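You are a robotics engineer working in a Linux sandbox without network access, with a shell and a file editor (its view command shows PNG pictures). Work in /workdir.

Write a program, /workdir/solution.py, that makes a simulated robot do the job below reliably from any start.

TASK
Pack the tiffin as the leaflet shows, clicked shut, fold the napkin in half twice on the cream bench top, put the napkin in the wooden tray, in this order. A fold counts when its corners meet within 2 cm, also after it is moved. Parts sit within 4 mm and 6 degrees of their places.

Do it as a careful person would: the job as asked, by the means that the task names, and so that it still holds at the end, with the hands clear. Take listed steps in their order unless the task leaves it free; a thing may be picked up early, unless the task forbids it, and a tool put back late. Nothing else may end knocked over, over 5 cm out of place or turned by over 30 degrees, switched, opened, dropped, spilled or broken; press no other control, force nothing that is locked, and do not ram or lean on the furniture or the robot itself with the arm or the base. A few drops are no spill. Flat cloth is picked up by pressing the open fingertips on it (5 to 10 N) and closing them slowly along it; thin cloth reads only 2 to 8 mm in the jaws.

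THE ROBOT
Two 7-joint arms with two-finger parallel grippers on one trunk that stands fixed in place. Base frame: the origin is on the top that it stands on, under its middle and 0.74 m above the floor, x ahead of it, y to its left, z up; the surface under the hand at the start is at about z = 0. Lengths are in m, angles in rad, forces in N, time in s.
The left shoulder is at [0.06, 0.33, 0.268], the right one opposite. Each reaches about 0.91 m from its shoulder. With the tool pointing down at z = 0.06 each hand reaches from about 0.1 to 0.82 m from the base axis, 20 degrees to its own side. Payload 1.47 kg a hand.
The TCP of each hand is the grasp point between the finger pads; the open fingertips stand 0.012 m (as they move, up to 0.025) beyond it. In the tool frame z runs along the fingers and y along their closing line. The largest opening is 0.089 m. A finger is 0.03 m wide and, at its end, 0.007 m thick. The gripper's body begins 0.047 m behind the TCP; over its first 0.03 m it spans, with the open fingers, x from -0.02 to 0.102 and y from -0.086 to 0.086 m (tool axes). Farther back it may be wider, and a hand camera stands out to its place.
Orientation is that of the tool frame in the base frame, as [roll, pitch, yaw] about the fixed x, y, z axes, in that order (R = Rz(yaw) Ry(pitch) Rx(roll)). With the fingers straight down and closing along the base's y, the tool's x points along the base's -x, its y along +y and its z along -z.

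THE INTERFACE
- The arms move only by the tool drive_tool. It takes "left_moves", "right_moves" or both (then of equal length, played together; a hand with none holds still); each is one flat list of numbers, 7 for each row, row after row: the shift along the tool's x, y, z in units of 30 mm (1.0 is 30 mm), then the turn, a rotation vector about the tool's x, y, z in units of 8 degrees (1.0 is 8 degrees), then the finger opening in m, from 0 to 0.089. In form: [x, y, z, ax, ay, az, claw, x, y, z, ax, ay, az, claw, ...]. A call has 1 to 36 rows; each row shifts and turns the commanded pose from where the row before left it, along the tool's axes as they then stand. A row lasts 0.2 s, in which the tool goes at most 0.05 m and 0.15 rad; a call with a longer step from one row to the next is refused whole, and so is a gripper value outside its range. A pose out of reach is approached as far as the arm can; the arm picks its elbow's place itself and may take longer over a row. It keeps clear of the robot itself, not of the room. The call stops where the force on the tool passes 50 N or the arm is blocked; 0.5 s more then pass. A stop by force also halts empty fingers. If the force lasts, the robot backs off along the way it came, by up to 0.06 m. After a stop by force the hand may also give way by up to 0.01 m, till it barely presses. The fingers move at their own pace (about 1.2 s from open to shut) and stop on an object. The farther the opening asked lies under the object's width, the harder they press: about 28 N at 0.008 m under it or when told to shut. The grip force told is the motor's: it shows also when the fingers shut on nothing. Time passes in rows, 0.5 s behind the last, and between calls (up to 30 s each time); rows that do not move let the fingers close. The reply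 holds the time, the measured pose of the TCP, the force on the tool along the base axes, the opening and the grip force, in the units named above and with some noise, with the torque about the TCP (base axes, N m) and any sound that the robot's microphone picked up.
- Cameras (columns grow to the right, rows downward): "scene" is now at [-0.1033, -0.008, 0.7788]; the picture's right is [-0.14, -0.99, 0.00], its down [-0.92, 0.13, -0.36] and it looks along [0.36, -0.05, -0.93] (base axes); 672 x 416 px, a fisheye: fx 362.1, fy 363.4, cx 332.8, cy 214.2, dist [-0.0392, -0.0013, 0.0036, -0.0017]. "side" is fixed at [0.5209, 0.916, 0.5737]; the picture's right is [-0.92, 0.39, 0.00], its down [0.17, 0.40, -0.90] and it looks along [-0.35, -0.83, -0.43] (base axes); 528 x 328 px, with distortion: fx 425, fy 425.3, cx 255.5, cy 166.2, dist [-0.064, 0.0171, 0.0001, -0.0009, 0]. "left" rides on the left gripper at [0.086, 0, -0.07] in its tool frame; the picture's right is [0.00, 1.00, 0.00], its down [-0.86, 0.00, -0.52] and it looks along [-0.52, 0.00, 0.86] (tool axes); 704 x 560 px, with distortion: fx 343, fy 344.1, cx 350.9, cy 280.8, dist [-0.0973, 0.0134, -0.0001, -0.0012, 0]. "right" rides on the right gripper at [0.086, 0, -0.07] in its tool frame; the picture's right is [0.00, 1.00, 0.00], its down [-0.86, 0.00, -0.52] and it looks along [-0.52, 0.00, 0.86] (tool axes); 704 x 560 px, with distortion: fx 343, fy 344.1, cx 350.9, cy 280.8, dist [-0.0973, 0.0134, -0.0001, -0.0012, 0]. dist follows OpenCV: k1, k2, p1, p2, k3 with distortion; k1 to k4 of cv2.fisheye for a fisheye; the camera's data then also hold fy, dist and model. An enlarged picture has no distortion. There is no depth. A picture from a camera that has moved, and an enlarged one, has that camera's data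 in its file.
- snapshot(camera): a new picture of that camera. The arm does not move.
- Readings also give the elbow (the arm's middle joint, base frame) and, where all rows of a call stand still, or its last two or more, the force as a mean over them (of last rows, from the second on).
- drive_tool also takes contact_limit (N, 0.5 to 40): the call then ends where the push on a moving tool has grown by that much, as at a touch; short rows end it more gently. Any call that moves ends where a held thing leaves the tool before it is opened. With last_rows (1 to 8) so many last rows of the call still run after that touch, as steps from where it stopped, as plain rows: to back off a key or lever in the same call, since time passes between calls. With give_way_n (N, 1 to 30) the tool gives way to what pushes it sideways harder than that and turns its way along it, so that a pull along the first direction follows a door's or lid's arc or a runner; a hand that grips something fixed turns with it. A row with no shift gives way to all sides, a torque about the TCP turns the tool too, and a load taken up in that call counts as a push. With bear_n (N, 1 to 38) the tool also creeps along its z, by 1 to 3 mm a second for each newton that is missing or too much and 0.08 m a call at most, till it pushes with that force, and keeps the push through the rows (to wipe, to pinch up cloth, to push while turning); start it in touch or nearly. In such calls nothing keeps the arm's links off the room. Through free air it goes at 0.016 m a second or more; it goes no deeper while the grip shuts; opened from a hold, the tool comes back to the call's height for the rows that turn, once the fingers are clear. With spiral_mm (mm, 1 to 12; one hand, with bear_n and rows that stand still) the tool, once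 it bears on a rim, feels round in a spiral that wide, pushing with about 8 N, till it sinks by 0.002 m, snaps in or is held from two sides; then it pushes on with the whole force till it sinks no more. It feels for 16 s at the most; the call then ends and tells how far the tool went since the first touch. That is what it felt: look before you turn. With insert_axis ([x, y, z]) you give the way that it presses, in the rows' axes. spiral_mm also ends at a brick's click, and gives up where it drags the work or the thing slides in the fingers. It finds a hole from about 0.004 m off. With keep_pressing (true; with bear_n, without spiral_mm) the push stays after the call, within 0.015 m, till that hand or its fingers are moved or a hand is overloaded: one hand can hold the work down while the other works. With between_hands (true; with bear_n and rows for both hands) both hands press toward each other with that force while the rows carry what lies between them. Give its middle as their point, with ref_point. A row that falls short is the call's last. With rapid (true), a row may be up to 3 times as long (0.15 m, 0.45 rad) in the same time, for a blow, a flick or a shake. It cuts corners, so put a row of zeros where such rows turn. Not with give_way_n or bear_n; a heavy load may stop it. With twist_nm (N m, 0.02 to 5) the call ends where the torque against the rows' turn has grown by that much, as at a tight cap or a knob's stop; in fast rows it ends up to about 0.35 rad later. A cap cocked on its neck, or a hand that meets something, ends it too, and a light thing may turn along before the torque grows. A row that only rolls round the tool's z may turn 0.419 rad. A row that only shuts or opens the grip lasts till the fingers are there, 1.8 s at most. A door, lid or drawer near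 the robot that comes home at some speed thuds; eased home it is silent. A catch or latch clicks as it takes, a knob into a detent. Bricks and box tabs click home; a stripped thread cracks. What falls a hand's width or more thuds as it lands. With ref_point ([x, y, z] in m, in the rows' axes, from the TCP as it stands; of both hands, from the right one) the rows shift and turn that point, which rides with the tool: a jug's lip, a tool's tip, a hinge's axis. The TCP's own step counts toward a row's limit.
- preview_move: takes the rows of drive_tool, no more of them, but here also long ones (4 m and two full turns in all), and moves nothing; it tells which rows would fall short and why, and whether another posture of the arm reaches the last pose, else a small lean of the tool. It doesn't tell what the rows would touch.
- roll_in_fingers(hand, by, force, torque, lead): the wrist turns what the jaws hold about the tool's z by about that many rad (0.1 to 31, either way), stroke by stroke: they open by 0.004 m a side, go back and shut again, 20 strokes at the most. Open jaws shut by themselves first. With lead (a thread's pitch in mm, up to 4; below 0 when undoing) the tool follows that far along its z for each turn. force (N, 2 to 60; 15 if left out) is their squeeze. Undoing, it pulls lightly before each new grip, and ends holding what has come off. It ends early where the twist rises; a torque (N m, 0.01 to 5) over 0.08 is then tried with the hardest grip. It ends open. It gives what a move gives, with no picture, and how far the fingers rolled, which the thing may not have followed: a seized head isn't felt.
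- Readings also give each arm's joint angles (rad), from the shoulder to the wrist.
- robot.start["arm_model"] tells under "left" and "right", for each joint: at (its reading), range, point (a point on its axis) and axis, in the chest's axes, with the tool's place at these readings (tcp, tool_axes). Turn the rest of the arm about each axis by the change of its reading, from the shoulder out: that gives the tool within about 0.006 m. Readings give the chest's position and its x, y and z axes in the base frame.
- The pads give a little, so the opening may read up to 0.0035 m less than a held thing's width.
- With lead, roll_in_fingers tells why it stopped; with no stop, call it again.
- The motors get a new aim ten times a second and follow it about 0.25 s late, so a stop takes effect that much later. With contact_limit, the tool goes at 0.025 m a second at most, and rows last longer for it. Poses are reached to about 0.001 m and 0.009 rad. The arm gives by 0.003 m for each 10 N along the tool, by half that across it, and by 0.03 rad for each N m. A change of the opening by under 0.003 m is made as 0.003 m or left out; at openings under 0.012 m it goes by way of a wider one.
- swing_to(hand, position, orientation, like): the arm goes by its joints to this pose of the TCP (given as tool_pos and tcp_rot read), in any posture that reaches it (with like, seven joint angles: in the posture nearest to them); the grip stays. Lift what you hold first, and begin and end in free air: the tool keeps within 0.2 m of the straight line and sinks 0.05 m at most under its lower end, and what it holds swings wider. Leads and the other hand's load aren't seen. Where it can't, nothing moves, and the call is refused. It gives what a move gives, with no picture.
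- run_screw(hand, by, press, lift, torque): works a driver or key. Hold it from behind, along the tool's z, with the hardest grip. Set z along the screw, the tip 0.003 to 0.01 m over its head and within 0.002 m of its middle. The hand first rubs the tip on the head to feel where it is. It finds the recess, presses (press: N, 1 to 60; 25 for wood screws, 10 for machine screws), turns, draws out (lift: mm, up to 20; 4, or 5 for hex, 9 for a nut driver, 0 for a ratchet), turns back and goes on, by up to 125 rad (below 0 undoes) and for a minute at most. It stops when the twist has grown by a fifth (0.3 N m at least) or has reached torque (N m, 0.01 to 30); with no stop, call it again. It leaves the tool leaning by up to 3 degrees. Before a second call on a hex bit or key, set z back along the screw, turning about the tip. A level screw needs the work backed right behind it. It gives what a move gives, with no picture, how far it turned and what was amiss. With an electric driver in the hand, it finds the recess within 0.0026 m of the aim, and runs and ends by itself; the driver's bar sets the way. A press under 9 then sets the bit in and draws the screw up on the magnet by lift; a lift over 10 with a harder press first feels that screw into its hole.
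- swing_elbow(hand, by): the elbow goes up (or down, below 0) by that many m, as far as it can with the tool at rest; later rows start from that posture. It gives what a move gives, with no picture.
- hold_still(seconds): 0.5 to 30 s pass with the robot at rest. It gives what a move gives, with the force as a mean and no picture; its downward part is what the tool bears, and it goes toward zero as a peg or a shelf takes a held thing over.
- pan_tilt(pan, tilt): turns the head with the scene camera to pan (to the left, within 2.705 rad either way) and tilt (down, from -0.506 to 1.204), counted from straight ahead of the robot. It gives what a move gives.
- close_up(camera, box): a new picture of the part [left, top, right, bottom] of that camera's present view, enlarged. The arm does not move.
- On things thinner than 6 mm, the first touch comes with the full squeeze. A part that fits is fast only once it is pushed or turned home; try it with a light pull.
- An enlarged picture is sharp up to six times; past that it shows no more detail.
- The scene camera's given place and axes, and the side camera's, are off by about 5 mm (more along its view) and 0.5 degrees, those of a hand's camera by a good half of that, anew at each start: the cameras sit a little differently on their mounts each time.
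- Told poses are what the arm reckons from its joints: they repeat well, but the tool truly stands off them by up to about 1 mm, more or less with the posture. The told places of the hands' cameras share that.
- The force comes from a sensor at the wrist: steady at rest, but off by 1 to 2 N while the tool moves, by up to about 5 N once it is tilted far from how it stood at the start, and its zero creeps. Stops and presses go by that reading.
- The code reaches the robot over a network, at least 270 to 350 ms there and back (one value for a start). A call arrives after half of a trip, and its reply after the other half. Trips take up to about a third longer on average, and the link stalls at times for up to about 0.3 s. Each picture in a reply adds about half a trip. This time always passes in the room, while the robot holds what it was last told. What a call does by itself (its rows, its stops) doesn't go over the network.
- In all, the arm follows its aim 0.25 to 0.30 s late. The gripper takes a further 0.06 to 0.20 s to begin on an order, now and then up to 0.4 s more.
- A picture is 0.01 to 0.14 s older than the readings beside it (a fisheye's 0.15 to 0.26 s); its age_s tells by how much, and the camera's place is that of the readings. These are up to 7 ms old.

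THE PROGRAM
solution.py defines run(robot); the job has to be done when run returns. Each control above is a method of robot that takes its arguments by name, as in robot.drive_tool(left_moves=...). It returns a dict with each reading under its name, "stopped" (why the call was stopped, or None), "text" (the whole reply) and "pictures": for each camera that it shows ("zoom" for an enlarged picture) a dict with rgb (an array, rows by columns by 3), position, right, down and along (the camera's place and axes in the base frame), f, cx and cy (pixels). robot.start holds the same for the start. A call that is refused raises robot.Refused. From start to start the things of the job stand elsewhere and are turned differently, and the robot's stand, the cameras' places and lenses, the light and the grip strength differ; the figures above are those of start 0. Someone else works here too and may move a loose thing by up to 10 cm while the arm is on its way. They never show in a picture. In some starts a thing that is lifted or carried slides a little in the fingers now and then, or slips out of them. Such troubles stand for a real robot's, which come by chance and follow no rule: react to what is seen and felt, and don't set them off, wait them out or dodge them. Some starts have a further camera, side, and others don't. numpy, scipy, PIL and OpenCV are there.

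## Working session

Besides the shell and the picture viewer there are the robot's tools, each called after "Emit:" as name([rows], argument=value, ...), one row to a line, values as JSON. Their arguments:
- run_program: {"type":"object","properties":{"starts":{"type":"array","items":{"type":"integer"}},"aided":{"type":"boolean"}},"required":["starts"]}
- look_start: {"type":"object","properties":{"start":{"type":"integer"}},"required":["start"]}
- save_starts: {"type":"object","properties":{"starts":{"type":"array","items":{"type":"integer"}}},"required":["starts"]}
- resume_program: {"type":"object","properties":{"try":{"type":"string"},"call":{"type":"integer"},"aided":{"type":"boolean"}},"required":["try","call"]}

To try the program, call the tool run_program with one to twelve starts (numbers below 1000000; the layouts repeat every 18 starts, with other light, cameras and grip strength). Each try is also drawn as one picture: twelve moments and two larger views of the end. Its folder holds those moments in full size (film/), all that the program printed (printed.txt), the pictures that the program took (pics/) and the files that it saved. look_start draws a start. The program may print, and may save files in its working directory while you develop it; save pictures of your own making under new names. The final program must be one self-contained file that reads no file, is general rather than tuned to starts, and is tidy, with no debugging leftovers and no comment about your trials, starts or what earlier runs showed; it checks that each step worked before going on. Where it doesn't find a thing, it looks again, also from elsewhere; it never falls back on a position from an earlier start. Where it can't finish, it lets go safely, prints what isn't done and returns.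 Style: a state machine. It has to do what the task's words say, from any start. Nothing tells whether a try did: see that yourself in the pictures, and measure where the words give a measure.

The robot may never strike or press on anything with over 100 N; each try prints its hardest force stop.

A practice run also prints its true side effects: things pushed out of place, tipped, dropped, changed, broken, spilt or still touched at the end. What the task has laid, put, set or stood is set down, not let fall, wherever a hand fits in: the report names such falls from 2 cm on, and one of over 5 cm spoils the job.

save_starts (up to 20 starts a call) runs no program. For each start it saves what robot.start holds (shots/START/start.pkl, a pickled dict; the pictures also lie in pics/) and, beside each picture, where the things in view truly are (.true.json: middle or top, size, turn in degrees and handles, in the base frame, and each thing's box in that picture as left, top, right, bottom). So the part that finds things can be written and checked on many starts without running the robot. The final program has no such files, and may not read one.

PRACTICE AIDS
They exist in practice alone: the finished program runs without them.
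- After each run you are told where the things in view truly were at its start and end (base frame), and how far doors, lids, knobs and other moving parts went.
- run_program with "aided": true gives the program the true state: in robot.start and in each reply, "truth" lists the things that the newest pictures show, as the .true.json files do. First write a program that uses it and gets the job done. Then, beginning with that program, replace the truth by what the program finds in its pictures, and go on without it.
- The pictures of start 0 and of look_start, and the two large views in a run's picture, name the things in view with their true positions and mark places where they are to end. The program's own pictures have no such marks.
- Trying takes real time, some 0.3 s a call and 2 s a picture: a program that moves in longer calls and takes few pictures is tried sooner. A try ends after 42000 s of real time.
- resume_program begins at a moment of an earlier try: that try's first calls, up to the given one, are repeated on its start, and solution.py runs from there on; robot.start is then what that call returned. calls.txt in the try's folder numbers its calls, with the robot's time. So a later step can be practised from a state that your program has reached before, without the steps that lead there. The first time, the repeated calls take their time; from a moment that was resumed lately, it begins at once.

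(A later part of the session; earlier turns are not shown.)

```bash
cd /workdir; cat src/42_things.py; cat src/70_job.py; cat src/35_eyes.py
```

```text
# ------------------------------------------------------ the tiffin's parts
# Each has its outline, patches of colour and balls in its own frame, and knows where to guess it in pictures.

@dataclass
class Hold:
    """Ways to hold a part: tool poses in its frame with their merits, and what the jaws read on it."""
    grasps: np.ndarray
    merits: np.ndarray
    width: float
    slack: float = 0.018
    entry: tuple = (0, 0, 0)    # how far from its place on the part the hand comes down
    beyond: float = 0.0         # how far the fingertips feel on for the ground


@dataclass(eq=False)
class Part:
    """A round part: its size and colours, where its foot belongs in the carrier, and how it is held."""
    name: str
    radius: float
    height: float
    wall: str
    top: str
    seat: np.ndarray
    tips: np.ndarray    # the middle of the fingertips that hold it
    width: float        # what the jaws read on it
    base: str = None    # the part that it is lined up with, if not the carrier
    spread, tilted = STANDING, (0.005, 0.005, 0.001, 0.06, 0.06, 0.06)
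    loose = (0.003, 0.003, 0.001, 0.03, 0.03, 1e-5)
    symmetry, beside = ROUND, None
    attitudes = turn(Z, 2.4 * np.arange(150)) @ turn(Y, np.arccos(np.linspace(1, -1, 150)))

    @property
    def middle(self):
        return (0.006 if self.name == 'cover' else self.height / 2) * Z

    @property
    def inverted(self):
        return shift(self.height * Z) @ turn(X, np.pi)

    @property
    def is_lid(self):
        return self.name.endswith('lid')

    clicks = is_lid

    @property
    def nests(self):
        return self.radius == TIN_RADIUS

    @property
    def balls(self):
        size = min(self.height / 2, 0.008)
        around = (self.radius - size) * towards(np.linspace(0, 2 * np.pi, int(3 * self.radius / size)))
        layers = [around + z * Z for z in np.linspace(size, self.height - size, int(self.height / size / 1.5))]
        core = min(self.height / 2, self.radius)
        return np.vstack([balls_at(np.vstack(layers), size), [0, 0, core, core]])

    def tubes(self, frame):
        hollow = self.radius - 0.003 if self.tips[1] else -1
        return [tube(apply(frame, self.height * Z), self.radius, hollow)]

    def shape(self, eye):
        if self.is_lid and eye[2] < -0.4 * norm(eye):
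            rim, floor = (circle(self.radius - 0.0023, depth * Z) for depth in (0, 0.0105))
            return np.vstack([can(eye, self.radius, 0 * Z, self.height), rim, floor[floor[:, :2] @ eye[:2] < 0]])
        if self.is_lid:
            return can(eye, self.radius, 0 * Z, self.height, 0.0014)
        if self.name != 'cover':
            return can(eye, self.radius, 0.0016 * Z, self.height - 0.0016)
        return np.vstack([circle(self.radius, 0.006 * Z), can(eye, self.width / 2, 0.02 * Z, 0.006)])

    def patches(self, eye):
        around = towards(heading(eye) + np.linspace(-0.6, 0.6, 7))
        wall = np.vstack([self.radius * around + share * self.height * Z for share in (0.4, 0.65)])
        face = self.radius * np.vstack([share * around for share in (-0.2, 0.2, 0.6)])
        rise, sideways = eye[2] / norm(eye), norm(eye[:2]) - self.radius > 0.2 * abs(eye[2])
        patches = (face + self.height * Z, self.top), (face, self.wall), (wall, self.wall)
        return compress(patches, (rise > 0.55, rise < -0.4, sideways and (self.height > 0.03 or rise <= 0.55)))

    def guesses(self, views, room, low, high):
        rim = BOARD_TOP / 2 + (0.006 if self.name == 'cover' else self.height)
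        middles = distinct([middle for view in views
                            for middle in find_circles(view, low, high, rim, [self.radius], 7)])
        return [frame for middle in middles for frame in room.stances(middle, self.radius)]

    def end_agrees(self, view, frame):
        """Above 0 if the end that faces the eye looks as it should: the open one uneven, the closed one even."""
        eye = apply(inverse(frame), view.eye)
        across = np.linspace(0.4, -0.8, 13)[:, None, None] * towards(heading(eye) + np.array([-0.5, 0, 0.5]))
        points = apply(frame, self.radius * across + self.height * (eye[2] > 0) * Z)
        tones = sample(view.tones, view.project(points)).max(-1)
        uneven = np.clip(np.median(abs(tones[3:] - tones[:-3]).max(0)) - 0.11, -0.05, 0.05)
        return uneven * unit(eye)[2] ** 3 * (-1 if self.is_lid else 1)

    def settled(self, frame, views, room):
        """A pose that was fitted freely, with the right end up, and level on the ground if it is nearly so."""
        if self.wall == self.top != 'pale' and sum(self.end_agrees(view, frame) for view in views) < 0:
            frame = frame @ self.inverted
        foot, axis = place_of(frame), frame[:3, 2]
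        if axis[2] > np.cos(3 * DEG) and norm(foot - room.on_ground(foot)) < 0.003:
            return shift(room.on_ground(foot))
        return upright(foot, heading(axis)) @ turn(Y, np.arctan2(norm(axis[:2]), axis[2]))

    def hold(self):
        """A tin by its rim, the others across their middle."""
        sides, pitches = ((0, np.pi), (0,)) if self.tips[1] else ((0,), (0, -10, 10, -20))
        yaw, side, pitch = choices(ROUND, sides, np.array(pitches) * DEG)
        grasps = turn(Z, yaw) @ shift(self.tips) @ pointing(side, pitch)
        return Hold(by_tips(grasps, self.width), -0.03 * abs(pitch), self.width)

    def aslant(self, inverted):
        """Overturned, so slantwise that the hand can turn it up."""
        pitches = np.array([57, -33] if inverted else [57, -33, 70, -46, 85, -61]) * DEG
        yaw, side, pitch = choices(ROUND[::2], (0, np.pi)[:1 + self.nests], pitches)
        tips = self.tips + 0.008 * Z if self.nests else max(self.height / 2, 0.0105) * Z
        grasps, width = turn(Z, yaw) @ shift(tips) @ pointing(side, pitch) @ shift(0.005 * Z), max(self.width, 0.008)
        return Hold(by_tips(self.inverted @ grasps if inverted else grasps, width), -0.02 * abs(pitch - 0.2), width)


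class Handle:
    """The origin lies in the middle of the bar's underside; x runs along the bar and z into the loop."""
    name, seat, base, is_lid, clicks, nests = 'handle', POST_SHOULDER * Z, None, False, True, False
    spread = tilted = 0.005, 0.005, 0.002, 0.06, 0.06, 0.05
    loose = 0.003, 0.003, 0.003, 0.08, 0.05, 0.05
    symmetry, beside = np.array([0, np.pi]), None
    bend = towards(np.linspace(0, np.pi / 2, 5))[:, :2] * 0.01 + (LOOP_HALF - 0.01, LOOP_TOP - 0.01)
    half = np.vstack([(LOOP_HALF, 0.018), (LOOP_HALF, 0.022), bend, np.c_[[0.02, 0.014, 0.008, 0.003], [LOOP_TOP] * 4]])
    loop = np.insert(np.vstack([half, half[::-1] * [-1, 1]]), 1, 0, axis=1)
    balls = np.vstack([balls_at(vector(np.linspace(-0.053, 0.053, 12), 0, BAR_HALF[2]), 0.009),
                       balls_at(loop, LOOP_RADIUS)])

    def tubes(self, frame):
        return [tube(ball[:3] + ball[3] * Z, ball[3], height=0.03)
                for ball in moved_balls(frame, self.balls[[0, 2, 4, 7, 9, 11, 13, 16, 19, 22, 25, 28, 31]])]

    def shape(self, eye):
        return np.vstack([block(eye, BAR_HALF[2] * Z, BAR_HALF), rod(eye, self.loop, LOOP_RADIUS)])

    def patches(self, eye):
        return [(self.balls[:12, :3], 'black'), (self.loop, 'black')]

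    def guesses(self, views, room, low, high):
        """Lying or standing, also with one end on the board."""
        def pattern(x, y):
            beyond = np.maximum(abs(x) - BAR_HALF[0], abs(y) - 0.007)
            return np.where(beyond < 0, 1.0, -1.0) * ((beyond < 0) | (beyond > 0.012))

        for view in views:
            for _, bar in find_pattern(*colour_map(view, 'black', low, high, 0.014, 0.002), pattern, 0.085,
                                       np.arange(0, 180, 5) * DEG, 2):
                for frame, posture, aside in product((bar, bar @ turn(Z, np.pi)), (LYING, np.eye(4)), (0, 0.01)):
                    ends = np.array([room.on_ground(apply(frame, (end * BAR_HALF[0], aside, 0))) for end in (-1, 1)])
                    slope = turn(Y, (ends[0, 2] - ends[1, 2]) / (2 * BAR_HALF[0]))
                    yield upright(ends.mean(0), yaw_of(frame)) @ slope @ posture

    def hold(self):
        """Standing, by the top of its loop, with the fingertips just over the bar."""
        grasps = shift(0.013 * Z) @ pointing(self.symmetry)
        return Hold(by_tips(grasps, 2 * LOOP_RADIUS), np.zeros(2), 2 * LOOP_RADIUS, 0.022)

    def by_end(self):
        """Lying, by one end of its bar."""
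        end, side, lean = choices((1, -1), (0, np.pi), np.arange(-45, 46, 15) * DEG)
        tips = vector(end * 0.056, 0.0095 * abs(np.sin(lean)) - 0.0045, BAR_HALF[2])
        grasps = shift(tips) @ turn(X, -np.pi / 2) @ pointing(side, lean)
        return Hold(by_tips(grasps, 2 * BAR_HALF[2]), -0.015 * abs(lean), 2 * BAR_HALF[2], 0.016)

    def by_legs(self):
        """Lying, across both legs of its loop, with the camera on the loop's side."""
        pitch, width = np.array([90, 84]) * DEG, 2 * (LOOP_HALF + LOOP_RADIUS)
        grasps = shift(0.028 * Z) @ pointing(-np.pi / 2, pitch) @ shift(0.004 * Z)
        return Hold(by_tips(grasps, width), np.array([0, -0.005]), width, OPEN - width, 0.005 * Z)


class Tiffin(Handle):
    """The closed tiffin, known and held by its handle."""
    name = 'carrier'

    def tubes(self, frame):
        return super().tubes(frame) + [tube(place_of(frame), 0.058)]


@dataclass(eq=False)
class Spoon:
    """The origin is the end of the stem; z runs to the bowl and x into its dome."""
    hidden: float    # how much of the stem a slot hides
    name, seat, base, is_lid, clicks, nests = 'spoon', SLOT + 0.004 * Z, None, False, False, False
    spread = 0.005, 0.005, 0.0003, 0.01, 0.01, 0.2
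    loose = tilted = 0.003, 0.003, 0.001, 0.05, 0.05, 0.05
    symmetry, beside = np.array([np.pi]), vector(-0.04, 0, 0.044)
    middle, radius, wall, top = BOWL, BOWL_SIZE[1], 'steel', 'steel'
    balls = np.vstack([balls_at(np.outer(np.arange(0.006, 0.08, 0.01), Z), 0.006), [*BOWL, radius]])
    lying = shift(0.0011 * Z) @ turn(Y, np.array([-90, 84]) * DEG)
    attitudes = np.vstack(turn(Z, np.arange(0, 360, 6)[:, None] * DEG) @ turn(Y, np.array([-105, -88, 84, 102]) * DEG))

    def tubes(self, frame):
        return [tube(apply(frame, BOWL) + 0.014 * Z, 0.014)]

    def shape(self, eye):
        rise, angles = np.arange(0.078, self.hidden, -0.003), np.linspace(0, 2 * np.pi, 33)
        ray = unit((eye - BOWL) / BOWL_SIZE)
        aside = unit(np.cross(ray, Z))
        contour = BOWL_SIZE * (np.outer(np.cos(angles), aside) + np.outer(np.sin(angles), np.cross(ray, aside)))
        dome = lines(BOWL + contour, np.gradient(contour, axis=0))[contour[:, 0] > 0]
        rim = BOWL_SIZE * vector(0, np.cos(angles), np.sin(angles))
        rim = lines(BOWL + rim, np.gradient(rim, axis=0))[(eye[0] < 0) | (rim @ ray > 0)]
        stem = [lines(vector(-0.0011 * side * np.sign(eye[0] * eye[1]), side * (0.0065 - 0.019 * rise), rise), Z)
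                for side in (1, -1)]
        end = lines(vector(0, np.linspace(-0.004, 0.004, 7)), Y, 2.0 * (not self.hidden))
        return np.vstack([dome, rim, *stem, end])

    def patches(self, eye):
        return [(BOWL + 0.004 * np.array([X, X + Y, X - Y, X + Z, X - Z]), 'steel')]

    def settled(self, frame, views, room):
        return frame

    def by_edges(self, place, spots, leans):
        """Lying, by the edges of its stem: so far from its end, with the hand leaning so many degrees to that end."""
        spot, side, lean = choices(spots, (0, np.pi), np.array(leans) * DEG)
        up = np.sign(place[2, 0])
        tips = vector(up * (0.001 + 0.006 * abs(np.sin(lean))), 0, spot)
        grasps = shift(tips) @ turn(Y, up * (np.pi / 2 + lean)) @ pointing(side)
        return Hold(by_tips(grasps, 0.012), -0.1 * abs(lean), 0.012, 0.012, beyond=0.0035)

    def hold(self):
        """By the flats of its stem, from the side."""
        yaw, pitch = choices((np.pi / 2, -np.pi / 2), np.array([55, 45, 65]) * DEG)
        grasps = shift(0.057 * Z) @ pointing(yaw, pitch) @ shift(0.009 * Z)
        return Hold(by_tips(grasps, 0), -0.01 * abs(pitch - 55 * DEG), 0.002, 0.016)


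def tin(colour, top, level):
    return Part(colour + ' tin', TIN_RADIUS, 0.04, colour, top, (0.005 + level * TIN_PITCH) * Z,
                vector(0, 0.0405, 0.025), 0.006)


HANDLE, TIFFIN, SPOON, LOOSE_SPOON = Handle(), Tiffin(), Spoon(0.035), Spoon(0)
PARTS = [tin('yellow', 'yellow', 0), tin('green', 'pale', 1), tin('red', 'pale', 2),
         Part('salt pot', 0.018, 0.036, 'blue', 'pale', SALT_RING + 0.004 * Z, 0.02 * Z, 0.036),
         Part('pickle pot', 0.018, 0.025, 'pale', 'red', 0.081 * Z, 0.011 * Z, 0.0345, 'red tin'),
         Part('salt lid', 0.021, 0.013, 'blue', 'blue', SALT_RING + 0.031 * Z, 0.003 * Z, 0.0416, 'salt pot'),
         Part('pickle lid', 0.021, 0.013, 'orange', 'orange', 0.097 * Z, 0.003 * Z, 0.0416, 'pickle pot'),
         Part('cover', TIN_RADIUS, 0.026, 'pale', 'pale', 0.113 * Z, 0.016 * Z, 0.0192), HANDLE, SPOON]
NAMED = {part.name: part for part in PARTS}


# ------------------------------------------------------- the state machine

class Job:
    """Each state is a method that is told how often it has failed, checks its work and gives the next state."""

    def __init__(self, robot):
        self.mover = Mover(robot)
        self.eyes = Eyes(self.mover)
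        self.scout = Scout(self.mover, self.eyes)
        self.packer = Packer(self.mover, self.eyes, self.scout)
        self.folder = Folder(self.mover, self.eyes)
        self.waiting, self.cloth, self.spreads = list(PARTS), None, 0
        self.to_do = ['packing the tiffin', 'folding the napkin', 'putting the napkin in the tray']
        self.after_setback = {self.check_first_fold: self.first_fold, self.check_second_fold: self.first_fold,
                              self.second_fold: self.check_first_fold, self.stow: self.check_second_fold,
                              self.check_tray: self.first_fold, self.make_room: self.pack}

    def survey(self, failures):
        self.scout.survey(failures)
        return self.uncover

    def uncover(self, failures):
        """Frees the carrier if the napkin lies on it."""
        for _ in range(5):
            self.scout.find_carrier_again(self.mover.left)
            self.cloth = KDTree(self.folder.inspect().cloth()[:, :2])
            if len(self.scout.covered(self.cloth)) < 3:
                return self.calibrate
            self.packer.move_carrier(self.cloth)
        raise Setback('the napkin stays on the carrier')

    def calibrate(self, failures):
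        if failures:
            self.scout.find_carrier_again(self.mover.left)
        for arm, first in zip(self.mover.arms, (-120, -150)):
            self.scout.calibrate(arm, first + 35 * failures + np.array([0, 120, 240]))
        return self.find_parts

    def find_parts(self, failures):
        if SPOON.name not in self.scout.places:
            self.scout.find_spoon()
        self.scout.search(PARTS[-2::-1], turned=0.6 * failures)
        return self.pack

    def pack(self, failures):
        self.packer.pack(self.waiting[0], failures)
        self.note('PACKED', self.waiting[0].name)
        self.waiting.pop(0)
        if self.waiting:
            return self.park if self.waiting == [SPOON] else self.pack
        self.to_do.pop(0)
        return self.first_fold

    def make_room(self, failures):
        """Moves the carrier, since the hands have found no way to bring the next part to it."""
        part = self.waiting[0]
        if part is SPOON:
            return self.park
        try:
            self.packer.move_carrier(self.cloth, place_of(self.scout.places[part.name]))
        finally:
            self.scout.forget(part)
        self.scout.find_carrier_again(self.mover.left)
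        return self.pack

    def park(self, failures):
        """Moves the tiffin to the emptied board, which frees the bench top for the napkin."""
        if failures:
            self.scout.find_carrier_again(self.mover.left)
        self.packer.park()
        return self.pack

    def first_fold(self, failures):
        gingham = self.folder.inspect()
        pair = self.folder.flat_pair(gingham)
        if pair and failures < 2 and self.folder.first_fold(pair):
            return self.check_first_fold
        self.spreads += 1
        if self.spreads > 14:
            raise Setback('the napkin does not come to lie flat')
        if self.spreads % 3 != 1 or not self.folder.draw_clear(gingham):
            self.folder.spread(gingham)
        return self.first_fold

    def check_first_fold(self, failures):
        self.folder.check_strip()
        return self.second_fold

    def second_fold(self, failures):
        if failures > 1:
            return self.first_fold
        self.folder.second_fold()
        return self.check_second_fold

    def check_second_fold(self, failures):
        self.folder.check_quarter(0)
        return self.stow

    def stow(self, failures):
        self.scout.find_tray(self.mover.right)
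        tray = self.folder.face_tray()
        self.folder.check_quarter(0)
        self.folder.stow(tray, TIP_DEPTH + 0.003 * failures)
        return self.check_tray

    def check_tray(self, failures):
        tray = self.mover.room.tray
        for _ in range(3):
            x, y, _ = local(tray, self.folder.check_quarter(TRAY_FLOOR))
            extent = np.quantile(np.maximum(abs(x), abs(y)), 0.995)
            self.note('in tray', mm(extent))
            if extent < TRAY_HALF - TRAY_WALL - 0.008:
                self.to_do.clear()
                return None
            self.folder.centre(tray)
        raise Setback('the napkin does not lie inside the tray')

    def recover(self, setback):
        """Sets down what the hands hold, opens them and draws them back."""
        with suppress(Setback):
            self.folder.let_down()
        for arm in self.mover.arms:
            with suppress(Setback):
                if len(arm.load) and not isinstance(setback, Slipped):
                    self.packer.put_back(arm)
            with suppress(Setback):
                if len(arm.load) or arm.pose[2, 3] < 0.2:
                    self.packer.let_go(arm)
                    self.packer.clear_off(arm)

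    def run(self, state):
        failures, setbacks = {}, 0
        while state:
            self.note('STATE', state.__name__)
            try:
                following = state(failures.get(state, 0))
                state, failures = following, {**failures, state: 0}
            except Setback as setback:
                print(f'{state.__name__}: {setback}')
                self.note('SETBACK', state.__name__, setback)
                self.recover(setback)
                failures[state], setbacks = failures.get(state, 0) + 1, setbacks + 1
                if failures[state] > 6 or setbacks > 40:
                    break
                state = self.make_room if isinstance(setback, Cramped) else self.after_setback.get(state, state)
        for arm in self.mover.arms:
            with suppress(Setback):
                self.mover.rest(arm)
        print('Not done: ' + ', '.join(self.to_do) if self.to_do else 'Done.')


def run(robot):
    job = Job(robot)
    job.run(job.survey)

def bench_colour(view):
    """The colour of the brighter, nearly colourless half of the picture."""
    colours = view.rgb[::4, ::4].reshape(-1, 3).astype(float)
    colours = colours[colours.min(1) > 0.6 * colours.max(1)]
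    return np.median(colours[colours.sum(1) >= np.median(colours.sum(1))], axis=0)


class Eyes:
    """Takes pictures, and knows how each camera sits on its mount and tints what it sees."""

    def __init__(self, mover):
        self.mover = mover
        self.mounts = {name: np.zeros(6) for name in ('left', 'right', 'scene')}
        self.whites = {}
        self.plain = {name: self.view(name, mover.robot.start['pictures'][name]) for name in ('left', 'right')}

    def carrier(self, camera):
        return {'left': self.mover.left.pose, 'right': self.mover.right.pose, 'scene': np.eye(4)}[camera]

    def view(self, camera, picture):
        arms = self.mover.left, self.mover.right
        cover = [MAST[:3]] + [arm.body()[:-len(arm.load) or None] for arm in arms]
        load = np.vstack([moved_balls(arm.pose, arm.load) for arm in arms])
        view = View(picture, self.carrier(camera), self.mounts[camera], np.vstack(cover), load)
        if camera not in self.whites:
            self.whites[camera] = bench_colour(view)
        view.white = self.whites[camera]
        return view

    def look(self, camera):
        self.plain[camera] = self.view(camera, self.mover.call('snapshot', camera=camera)['pictures'][camera])
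        return self.plain[camera]

    def close_up(self, camera, point, radius):
        """An enlarged picture of the ball around this point."""
        plain = self.plain[camera]
        point = apply(plain.carrier @ inverse(self.carrier(camera)), point)
        size = np.array(plain.rgb.shape[1::-1])
        half = np.clip(radius * plain.scale(point), 45, size.min() / 2 - 1)
        middle = np.clip(plain.project(point), half, size - half)
        box = [int(value) for value in (*(middle - half), *(middle + half))]
        return self.view(camera, self.mover.call('close_up', camera=camera, box=box)['pictures']['zoom'])

    def aim(self, arm, point, distance=0.3, lean=10 * DEG, yaw=None):
        """Brings the hand's camera over the point, and the other arm out of the way."""
        self.mover.rest(self.mover.other(arm))
        yaw = yaw_of(arm.pose) if yaw is None else yaw
        farther, aside = choices((0, 0.06, 0.12), np.arange(-180, 180, 20) * DEG)
        goals = viewing(point, yaw + aside, distance + farther, lean)
        gaps, postures = self.mover.plan(arm, [goals], arm.opening)
        ranked = np.argsort(0.01 * abs(aside) + 0.2 * farther - np.minimum(gaps, 0.02))
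        for best in ranked[gaps[ranked] > 0][:12:3]:
            with suppress(Setback):
                return self.mover.travel(arm, goals[best], postures[best])
        raise Setback('the camera cannot get there')

    def look_at(self, arm, point, radius, *manner, **more):
        self.aim(arm, point, *manner, **more)
        return self.close_up(arm.name, point, radius)
```

```bash
cd /workdir; cat src/30_move.py
```

```text
# ------------------------------------------------------------------ moving

OPEN = 0.089
CAMERA = np.array([0.086, 0.0, -0.07])
CAMERA_PITCH = 31 * DEG
GIVE = np.array([0.00015, 0.00015, 0.0003])    # of the arm, for each newton
SPRAWL = 0.00012    # how far each newton of a downward push drives the tool away from the shoulder
STRETCHED = 0.55    # the elbow's angle below which the arm is too straight to move calmly
HEADROOM = 0.87    # for the wrist, in a swing
POSTURES = (0, 0), (1, 0), (-1, 0), (0, 1), (0, -1)
REST = {name: shift((0.42, y, 0.56)) @ pointing(0, 30 * DEG) for name, y in (('left', 0.44), ('right', -0.335))}

# Bodies are filled with balls: rows of x, y, z and radius.
NOBODY = np.array([[0, 0, 9.0, 0]])
MAST = np.array([[0, 0, 0.03, 0.055], [0, 0, 0.08, 0.04], [0.055, 0, 0.085, 0.03]]
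                + [[-0.22 * (z - 0.08), 0, z, 0.025] for z in np.arange(0.12, 0.7, 0.04)])
PALM = np.array([[0, y, -0.071, 0.024] for y in (-0.03, 0, 0.03)]
                + [[0, y, -0.1, 0.03] for y in (-0.023, 0.023)]
                + [[0, y, -0.132, 0.036] for y in (-0.015, 0.015)]
                + [[0.088, 0, -0.073, 0.021], [0.058, 0, -0.1, 0.013], [-0.045, 0, -0.1, 0.018],
                   [-0.045, 0, -0.125, 0.018], [0, 0, -0.17, 0.043], [0, 0, -0.21, 0.046], [0, 0, -0.255, 0.05]])
KNUCKLES = np.array([[0, y, -0.06, 0.016] for y in (-0.072, 0.072)])


def hand_balls(width):
    tip, half = finger_length(width), width / 2
    finger = [[x, half + 0.0035, tip - 0.0035, 0.0035] for x in (-0.006, 0.006)]
    finger += [[x, half + 0.005, tip - back, 0.005] for x in (-0.01, 0, 0.01) for back in (0.014, 0.024)]
    finger += [[x, half + 0.007, tip - 0.038, 0.008] for x in (-0.008, 0.008)]
    finger += [[0, half + 0.012, tip - 0.058, 0.015], [0, 0.8 * half + 0.03, tip - 0.07, 0.014],
               [0, 0.6 * half + 0.046, tip - 0.082, 0.014]]
    return np.vstack([finger, np.array(finger) * [1, -1, 1, 1], PALM])


def balls_at(centres, radii):
    return np.concatenate([centres, np.broadcast_to(radii, centres.shape[:-1])[..., None]], -1)


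def moved_balls(frame, balls):
    return balls_at(apply(frame, balls[:, :3]), balls[:, 3])


def joined(*bodies):
    return np.concatenate(bodies, -2)


def ball_gap(first, second):
    a, b = first[..., :3], second[..., :3]
    squares = norm(a)[..., None] ** 2 + norm(b)[..., None, :] ** 2 - 2 * a @ b.swapaxes(-1, -2)
    return (np.sqrt(abs(squares)) - first[..., 3:] - second[..., None, :, 3]).min((-1, -2))


def in_pieces(ways, step, angle):
    """Ways, which are lists of poses, cut alike into short, straight pieces."""
    ways = [np.broadcast_arrays(*way) for way in ways]
    fine = [[way[0]] for way in ways]
    for goals in list(zip(*ways))[1:]:
        starts = [way[-1] for way in fine]
        count = max(max(apart(a, b).max() / step, norm(spin_of(inverse(a) @ b)).max() / angle)
                    for a, b in zip(starts, goals))
        for way, start, goal in zip(fine, starts, goals):
            way += [blend(start, goal, share) for share in np.linspace(0, 1, int(count) + 2)[1:]]
    return fine


def choices(*values):
    """Every combination of the values, as one flat array for each of them."""
    return [some.ravel() for some in np.meshgrid(*values, indexing='ij')]


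def best_of(gaps, merits, complaint):
    """The number of the choice with the most merit among those that have clearance."""
    if not (gaps > 0).any():
        raise Setback(complaint)
    return np.where(gaps > 0, merits, -np.inf).argmax()


def outside(aside, above):
    """The distance from a body's side and top taken together, below 0 inside it."""
    return np.hypot(np.maximum(aside, 0), np.maximum(above, 0)) + np.minimum(np.maximum(aside, above), 0)


def local(frame, points):
    return np.moveaxis(apply(inverse(frame), points), -1, 0)


def as_moves(rows):
    """Each arm's rows of (pose, opening) in the robot's own form."""
    moves = {}
    for arm, some in rows.items():
        goals = np.array([arm.aim] + [goal for goal, _ in some])
        steps = inverse(goals[:-1]) @ goals[1:]
        moves[arm.name + '_moves'] = np.c_[place_of(steps) / 0.03, spin_of(steps) / (8 * DEG),
                                           [opening for _, opening in some]]
    return moves


def tube(top, outer, inner=-1, height=9):
    """An upright tube by the middle of its top, its radii and its height."""
    return *top, outer, inner, top[2] - height


class Room:
    """What the arms must keep clear of: the bench, upright tubes, the tray, the leaflet and the walls."""

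    def __init__(self):
        self.tubes = {'stands': [tube((0, 0, 0.012), 0.056), tube((0.06, 0.33, 0.012), 0.065),
                                 tube((0.06, -0.33, 0.012), 0.065)]}
        self.leaflet = self.tray = self.board = None
        self.front, self.right = 0.62, -0.44

    def gaps(self, points, ignore=()):
        gaps = [self.front - points[..., 0], points[..., 1] - self.right]
        for x, y, top, outer, inner, foot in sum((self.tubes[name] for name in self.tubes if name not in ignore), []):
            away, z = np.hypot(points[..., 0] - x, points[..., 1] - y), points[..., 2]
            gaps.append(outside(np.maximum(away - outer, inner - away), np.maximum(z - top, foot - z)))
        if self.tray is not None and 'tray' not in ignore:
            x, y, z = local(self.tray, points)
            beyond = outside(abs(x) - TRAY_HALF, abs(y) - TRAY_HALF)
            gaps.append(outside(np.maximum(beyond, -beyond - TRAY_WALL), z - TRAY_TOP))
        if self.leaflet is not None:
            x, y, z = local(self.leaflet, points)
            before = z * np.sin(LEAFLET_LEAN) - x * np.cos(LEAFLET_LEAN)
            gaps.append(np.max([before, abs(y) - LEAFLET_HALF, z - LEAFLET_TOP], axis=0))
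        return np.min(gaps, axis=0)

    def gap(self, balls, ignore=()):
        over_bench = np.where(balls[..., 3] < 0.012, 1.0, balls[..., 2] - BOARD_TOP)
        return (np.minimum(self.gaps(balls[..., :3], ignore), over_bench) - balls[..., 3]).min(-1)

    def off_ground(self, balls):
        """Whether all these balls keep out of the bench and the board."""
        x, y, z = local(self.board, balls[..., :3])
        beside = outside(abs(x) - BOARD_HALF[0], abs(y) - BOARD_HALF[1]) > balls[..., 3] + 0.002
        return (z - balls[..., 3] > np.where(beside, -0.002, BOARD_TOP - 0.001)).all(-1)

    def on_ground(self, point):
        """The point set down on the board or on the bench."""
        on_board = self.board is not None and (abs(local(self.board, point)[:2]) < BOARD_HALF).all()
        return vector(point[0], point[1], BOARD_TOP * on_board)

    def stances(self, point, radius):
        """The poses in which a round thing can stand at this point: level, or tilted over the edge of the board."""
        spot = local(self.board, point)[:2]
        off = np.sign(spot) * np.maximum(abs(spot) - BOARD_HALF + 0.005, 0)
        level = [shift(self.on_ground(point))]
        if not 0 < norm(off) < radius + 0.005:
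            return level
        tilt = np.arcsin(BOARD_TOP / (radius + max(norm(off) - 0.005, 0)))
        return level + [upright((*point[:2], radius * np.sin(tilt)), yaw_of(self.board) + heading(off)) @ turn(Y, tilt)]

    def free_top(self, points, ignore=()):
        """How far points on the bench lie from everything that stands on it."""
        gaps = [self.gaps(points * [1, 1, 0], ignore)]
        for name, frame, half in (('tray', self.tray, (TRAY_HALF, TRAY_HALF)), ('board', self.board, BOARD_HALF)):
            if frame is not None and name not in ignore:
                x, y, _ = local(frame, points)
                gaps.append(outside(abs(x) - half[0], abs(y) - half[1]))
        return np.min(gaps, axis=0)


class Arm:
    """One arm: its kinematics, its newest readings and the pose that it was last told."""

    def __init__(self, name, start):
        model, chest = start['arm_model'][name], np.array(start['chest position'])
        self.name = name
        self.at, self.limits = np.array(model['at']), np.array(model['range']) + [0.1, -0.1]
        self.pivots, self.axes = np.array(model['point']) + chest, unit(np.array(model['axis']))
        self.tool = pose(model['tcp'] + chest, Rotation.from_matrix(np.array(model['tool_axes']).T).as_matrix())
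        self.shoulder, self.sense = self.pivots[0], np.sign(self.axes[0, 2])
        self.read(start)
        self.aim, self.opening = self.pose, min(self.width, OPEN)
        self.load = np.zeros((0, 4))

    def read(self, reply):
        value = {key[len(self.name) + 1:]: reply[key] for key in reply if key.startswith(self.name + '_')}
        self.pose = pose(value['tool_pos'], Rotation.from_euler('xyz', value['tcp_rot']).as_matrix())
        self.joints, self.force = np.array(value['joint angles']), np.array(value['force'])
        self.width = value['grip_width']

    @contextmanager
    def unladen(self):
        """For planning moves in which the load is meant to touch something."""
        load, self.load = self.load, self.load[:0]
        yield
        self.load = load

    def chain(self, joints):
        """The tool pose, and a point and the direction of each joint's axis."""
        turns = turn(self.axes, joints - self.at)
        turns[..., :3, 3] = self.pivots - np.einsum('...ij,...j', turns[..., :3, :3], self.pivots)
        for i in range(1, 7):
            turns[..., i, :, :] = turns[..., i - 1, :, :] @ turns[..., i, :, :]
        pivots, axes = (np.einsum('...ij,...j', turns[..., :3, :3], some) for some in (self.pivots, self.axes))
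        return turns[..., 6, :, :] @ self.tool, pivots + place_of(turns), axes

    def solve(self, goals, seeds):
        """Joint angles near the seeds for a row of goals, and which of them reach their goal."""
        joints, missed, busy = seeds.copy(), np.ones(len(seeds)), np.arange(len(seeds))
        for _ in range(30):
            tool, pivots, axes = self.chain(joints[busy])
            error = np.c_[place_of(goals[busy]) - place_of(tool), 0.3 * spin_of(goals[busy] @ inverse(tool))]
            effects = np.concatenate([np.cross(axes, place_of(tool)[:, None] - pivots), 0.3 * axes], -1)
            weights = np.linalg.solve(effects.swapaxes(1, 2) @ effects + 1e-4 * np.eye(6), error[..., None])
            step = (effects @ weights)[..., 0]
            size, missed[busy] = abs(step).max(1), norm(error)
            joints[busy] = np.clip(joints[busy] + step / np.maximum(1, 2 * size[:, None]), *self.limits.T)
            busy = busy[size > 0.0015]
            if not len(busy):
                break
        return joints, missed < 0.002

    def seeds(self, goals, swing=0, twist=0):
        """Rough joint angles for a row of goals, with the elbow swung aside or the wrist twisted over."""
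        wrists = apply(goals, -0.2 * Z) - self.shoulder
        near = (norm(wrists[:, :2]) < 0.27)[:, None]
        if twist:
            seeds = np.where(near, [0, 0, 0, 2.6, 2.6 * twist, -0.5, 0], [0, 0.3, 0, 2.0, 2.8 * twist, -1.1, 0])
        else:
            seeds = np.where(near, [0, -0.5, 0.9 * swing, 2.6, 0, 1.1, 0], [0, 0, 0.6 * swing, 2.0, 0, 1.1, 0])
        seeds[:, 0] = self.sense * heading(wrists) - seeds[:, 2]
        seeds[:, 6] = np.clip(self.sense * yaw_of(inverse(self.chain(seeds)[0]) @ goals), -2.8, 2.8)
        return seeds

    def leeway(self, joints):
        """How far the arm is from a joint's limit and from being stretched straight, as a clearance."""
        spare = np.minimum(joints - self.limits[:, 0], self.limits[:, 1] - joints).min(-1)
        return 0.003 + 0.1 * np.minimum(spare, 0.5 * np.maximum(joints[..., 3] - STRETCHED, 0))

    def balls(self, joints, width):
        """Balls for the column, the upper arm, the forearm, the open knuckles, and the hand with its load."""
        tool, pivots, axes = self.chain(joints)
        (shoulder, bend, elbow, wrist), axes = np.moveaxis(pivots, -2, 0)[1:5], np.moveaxis(axes, -2, 0)
        forward, inward = axes[4] * np.sign((axes[4] * (wrist - elbow)).sum(-1, keepdims=True)), self.sense * axes[1]
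        column = [shoulder * [1, 1, 0] + z * Z for z in (0.03, 0.08, 0.13, 0.18, 0.23)]
        column += [shoulder + side * inward for side in (-0.04, 0, 0.05, 0.095)]
        upper = [shoulder + share * (bend - shoulder) + side * inward
                 for share, side in ((0.2, 0.095), (0.4, 0.07), (0.5, 0), (0.7, 0), (0.9, 0))]
        upper += [elbow + side * axes[3] for side in (-0.035, 0.035)]
        fore = [wrist - back * forward for back in (0.14, 0.2, 0.26)]
        fore += [wrist - back * forward + side * axes[5] for back in (0, 0.07) for side in (-0.035, 0.035)]
        return (balls_at(np.stack(column, -2), 0.051), balls_at(np.stack(upper, -2), [0.052] * 5 + [0.06] * 2),
                balls_at(np.stack(fore, -2), 0.05), moved_balls(tool, KNUCKLES),
                moved_balls(tool, np.vstack([hand_balls(width), self.load])))

    def body(self, joints=None, width=None):
        return joined(*(self.balls(self.joints, self.width) if joints is None else self.balls(joints, width)))


class Mover:
    """Plans and makes the moves of both arms."""

    def __init__(self, robot):
        self.robot = robot
        self.arms = self.left, self.right = Arm('left', robot.start), Arm('right', robot.start)
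        self.room = Room()
        self.resting = {arm: self.plan(arm, [REST[arm.name]], OPEN, partner=NOBODY)[1][0] for arm in self.arms}
        self.room.right = min(self.room.right, self.right.body()[:, 1].min() - 0.08)
        self.heard = ''

    def call(self, control, **arguments):
        try:
            reply = getattr(self.robot, control)(**arguments)
        except self.robot.Refused as refusal:
            raise Setback(f'{control} was refused: {refusal}') from None
        for arm in self.arms:
            if arm.name + '_tool_pos' in reply:
                arm.read(reply)
        self.heard += ' '.join(line for line in reply['text'].splitlines() if line.startswith('heard'))
        return reply

    def other(self, arm):
        return self.right if arm is self.left else self.left

    def gap(self, arm, joints, width, ignore, partner):
        """The least clearance of the arm in these postures; its hand may come closer than its links."""
        column, upper, fore, knuckles, hand = arm.balls(joints, width)
        links, wide = joined(upper, fore), joined(knuckles, hand)
        return np.min([self.room.gap(hand, ignore), self.room.gap(links) - 0.01,
                       ball_gap(wide, joined(column, upper)) - 0.02, ball_gap(wide, MAST) - 0.012,
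                       ball_gap(links, MAST) - 0.015, ball_gap(fore, column) + 0.01,
                       ball_gap(joined(column, links, wide), partner) - 0.02], axis=0)

    def trace(self, arm, way, width, ignore=(), partner=None, posture=None):
        """Follows a way whose poses are rows of choices. Gives each choice's clearance and joint angles."""
        way = np.array([goals if goals.ndim == 3 else goals[None] for goals in way])
        partner = self.other(arm).body() if partner is None else partner
        partner = np.broadcast_to(partner, way.shape[:2] + partner.shape[-2:])
        best, traces = np.full(way.shape[1], -1.0), np.zeros(way.shape[:2] + (7,))
        cramped = (norm(apply(way, -0.2 * Z)[..., :2] - arm.shoulder[:2]) < 0.25).any(0)
        for swing, twist in POSTURES[:5 if posture is None else 1]:
            gaps, joints = np.where((best < 0.015) & (cramped | (not twist)), 1.0, -1.0), np.zeros_like(traces)
            joints[-1] = arm.seeds(way[0], swing, twist) if posture is None else posture
            for i, goals in enumerate(way):
                live = gaps > np.maximum(best, 0)
                if not live.any():
                    break
                joints[i, live], reached = arm.solve(goals[live], joints[i - 1, live])
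                found = np.where(reached, self.gap(arm, joints[i, live], width, ignore, partner[i, live]), -1)
                gaps[live] = np.min([gaps[live], found, arm.leeway(joints[i, live])], axis=0)
            better = gaps > np.where(best > 0, best + 0.003 + 0.005 * abs(twist), 0)
            best[better], traces[:, better] = gaps[better], joints[:, better]
        return best, traces

    def plan(self, arm, way, width, ignore=(), partner=None, posture=None):
        """For each choice of way: its clearance, below 0 where there is none, and the posture to begin in."""
        gaps, traces = self.trace(arm, in_pieces([way], 0.08, 0.5)[0], width, ignore, partner, posture)
        return gaps, traces[0]

    def plan_both(self, ways, width, ignore=()):
        """The same for both arms moving side by side."""
        left_way, right_way = map(np.array, in_pieces(ways, 0.1, 0.6))
        gaps, left = self.trace(self.left, left_way, width, ignore, NOBODY)
        live, right = gaps > 0, np.zeros_like(left)
        both, right[:, live] = self.trace(self.right, right_way[:, live], width, ignore,
                                          self.left.body(left[:, live], width))
        gaps[live] = np.minimum(gaps[live], both)
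        return gaps, np.stack([left[0], right[0]], 1)

    def choose(self, way, width, merits, ignore=(), clearance=0.0, favour=0.05):
        """The arm that can go this way while the other rests, its best choice and the posture to begin in."""
        plans = [self.plan(arm, way, width, ignore, other.body(self.resting[other], OPEN))
                 for arm, other in zip(self.arms, self.arms[::-1])]
        gaps, postures = map(np.array, zip(*plans))
        if not (gaps > clearance).any():
            return None
        merits = merits + np.minimum(gaps - clearance, 0.015) - 0.003 * abs(postures[..., 4]) + [[favour], [0]]
        which, best = divmod(np.where(gaps > clearance, merits, -np.inf).argmax(), gaps.shape[1])
        return self.arms[which], best, postures[which, best]

    def rows(self, rows, **options):
        """Plays rows of (pose, opening) for one arm or both. Tells whether a touch ended them."""
        moves = as_moves(rows)
        stopped = None
        for first in range(0, len(next(iter(moves.values()))), 36):
            part = {key: some[first:first + 36].ravel().tolist() for key, some in moves.items()}
            stopped = self.call('drive_tool', **part, **options)['stopped']
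            for arm, some in rows.items():
                arm.aim, arm.opening = some[:first + 36][-1]
            if stopped:
                break
        missed = any(apart(arm.pose, arm.aim) > 0.014 + 0.0005 * norm(arm.force) for arm in rows)
        for arm in rows:
            if stopped or 'bear_n' in options or apart(arm.pose, arm.aim) > 0.003 + 0.001 * norm(arm.force):
                arm.aim = shift(-0.0003 * arm.force) @ arm.pose
        return self.judge(stopped, missed and 'bear_n' not in options, options)

    @staticmethod
    def judge(stopped, missed, options=()):
        if stopped and 'left the tool' in stopped:
            raise Slipped('it slipped out of the fingers')
        if stopped and ('spiral_mm' in options or 'contact_limit' in options and 'force' in stopped):
            return True
        if stopped or missed:
            raise FellShort(f'a move fell short ({stopped or "out of reach"})')
        return False

    def drive(self, ways, step=0.035, **options):
        """Moves one arm or both in straight lines through their goals, side by side."""
        fine = in_pieces([[arm.aim, *way] for arm, way in ways.items()], step, 0.12)
        return self.rows({arm: [(goal, arm.opening) for goal in way[1:]] for arm, way in zip(ways, fine)}, **options)

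    def go(self, arm, *goals, **options):
        return self.drive({arm: goals}, **options)

    def lift(self, arm, height, **options):
        return self.go(arm, raised(arm.aim, height), **options)

    def feel(self, arm, goal, force=4, step=0.002):
        """Creeps to the goal. Tells whether the hand touched something on the way."""
        return self.go(arm, goal, step=step, contact_limit=force)

    def push(self, arm):
        """Pushes straight down, ever harder till something clicks, and eases off. Tells whether it clicked."""
        self.heard, start = '', arm.pose
        inward = unit((arm.shoulder - place_of(start)) * [1, 1, 0])
        for wanted in (6, 13, 20, 27, 33, 38, 42, 44, 44):
            more = wanted - arm.force[2]
            astray = (arm.force * GIVE + place_of(start) - place_of(arm.pose)) * [1, 1, 0]
            step = astray + more * (SPRAWL * inward - GIVE * Z)
            self.rows({arm: [(shift(step) @ arm.aim, arm.opening)] * 2})
            self.note('push', wanted, np.round(arm.force, 1), np.round(1000 * (place_of(arm.pose) - place_of(start)), 1), self.heard)
            if self.heard or arm.pose[2, 3] < start[2, 3] - 0.012:
                break
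        with suppress(Slipped):
            self.rows({arm: [(blend(arm.aim, start, share), arm.opening) for share in (0.3, 0.6, 1, 1)]})
        return bool(self.heard)

    def line_up(self, arm, goal):
        """Takes out what the tool still stands aside of the goal."""
        for _ in range(3):
            aside = (place_of(goal) - place_of(arm.pose))[:2]
            if norm(aside) > 0.0006:
                self.rows({arm: [(shift(0.8 * aside) @ arm.aim, arm.opening)] * 3})

    def grip(self, arm, opening):
        if opening != arm.opening:
            self.rows({arm: [(arm.aim, opening)] * 2})

    def swing(self, arm, goal, joints, splits=2):
        """Moves by the joints; if that is refused, in halves or at last by rows. Tells whether it got there."""
        angles = Rotation.from_matrix(goal[:3, :3]).as_euler('xyz')
        try:
            reply = self.call('swing_to', hand=arm.name, position=goal[:3, 3].tolist(),
                              orientation=angles.tolist(), like=joints.tolist())
        except Setback:
            halves = np.linspace(arm.joints, joints, 3)[1:]
            goals = arm.chain(halves[0])[0], goal
            if splits:
                return all(self.swing(arm, *stop, splits - 1) for stop in zip(goals, halves))
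            return abs(joints - arm.joints).max() < 0.5 and not self.go(arm, *goals)
        missed = apart(arm.pose, goal) > 0.01
        arm.aim = arm.pose if missed or reply['stopped'] else goal
        self.judge(reply['stopped'], missed)
        return True

    def swing_stops(self, arm, postures, margin, ignore):
        """Postures that split a swing through these into pieces that keep near their lines; None if not clear."""
        legs = [np.linspace(first, last, int(abs(last - first).max() / 0.07) + 3)
                for first, last in zip(postures, postures[1:])]
        way = np.vstack(legs)
        hand, ramp = arm.balls(way, arm.opening)[-1], 0.002 * np.arange(len(way)) - 0.004
        gaps = np.minimum(self.gap(arm, way, arm.opening, ignore, self.other(arm).body()), hand[..., 2].min(1) - 0.055)
        ends = np.minimum(gaps[[0, -1]], 0)
        tight = (gaps < np.minimum(np.minimum(ends[0] + ramp, ends[1] + ramp[::-1]), margin))[1:-1].any()
        if tight or way[:, 3].min() < STRETCHED or hand[..., 2].max() > HEADROOM:
            return None
        stops = []
        for leg in legs:
            tools = place_of(arm.chain(leg)[0])
            bulge = norm(np.cross(tools - tools[0], unit(tools[-1] - tools[0]))).max()
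            sag = min(tools[0, 2], tools[-1, 2]) - tools[:, 2].min()
            stops += list(np.linspace(leg[0], leg[-1], int(max(bulge / 0.12, sag / 0.03)) + 2)[1:])
        return stops

    def routes(self, arm, goal, joints, ignore):
        """Clear ways to the goal, the plainest first: how far to rise, the postures to swing to, how far to sink."""
        heights, partner = np.array([0, 0.05, 0.1, 0.16, 0.24]), self.other(arm).body()
        ends = []
        for frame, posture in ((arm.pose, arm.joints), (goal, joints)):
            postures, reached = arm.solve(raised(frame, heights), np.tile(posture, (5, 1)))
            clear = reached & (self.gap(arm, postures, arm.opening, ignore, partner) > -0.005) | (heights == 0)
            ends.append(list(zip(heights, postures[np.logical_and.accumulate(clear)])))
        pairs = sorted(product(*ends), key=lambda pair: pair[0][0] + pair[1][0])
        detours = np.random.default_rng(0).normal(size=(40, 7)) * np.linspace(0.15, 0.7, 40)[:, None]
        for margin, asides, some in ((0.02, [None], pairs[:6]), (0.008, [None], pairs), (0.008, detours, pairs[::4]),
                                     (0.002, [None], pairs)):
            for aside, ((rise, first), (drop, last)) in product(asides, some):
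                vias = [] if aside is None else [np.clip((first + last) / 2 + aside, *arm.limits.T)]
                stops = self.swing_stops(arm, [first, *vias, last], margin, ignore)
                if stops:
                    yield rise, stops, drop

    def travel(self, arm, goal, joints=None, ignore=()):
        """Swings to the goal through free air, by another way where one is refused."""
        if joints is None:
            (gap,), (joints,) = self.plan(arm, [goal], arm.opening, ignore)
            if gap <= 0:
                raise Setback('a pose is out of reach')
        for tried in range(6):
            route = next(islice(self.routes(arm, goal, joints, ignore), tried * tried, None), None)
            if route is None:
                break
            rise, postures, drop = route
            goals = [arm.chain(posture)[0] for posture in postures[:-1]] + [raised(goal, drop)]
            with suppress(FellShort):
                if rise:
                    self.lift(arm, rise)
                if all(self.swing(arm, *stop) for stop in zip(goals, postures)):
                    return self.go(arm, goal) if drop else None
        if self.plan(arm, [arm.aim, goal], arm.opening, ignore, posture=arm.joints)[0][0] <= 0:
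            raise Setback('there is no clear way for the arm')
        return self.go(arm, goal)

    def rest(self, arm):
        if apart(arm.pose, REST[arm.name]) > 0.01:
            self.travel(arm, REST[arm.name], self.resting[arm])


def viewing(point, yaw, distance, lean):
    """The tool pose whose camera stands on the yaw side of the point and looks at it, leaning so far."""
    eye = upright(point, yaw) @ shift(vector(distance * np.sin(lean), 0, distance * np.cos(lean)))
    return eye @ pointing(0, CAMERA_PITCH - lean - 13 * DEG) @ shift(-CAMERA)
```

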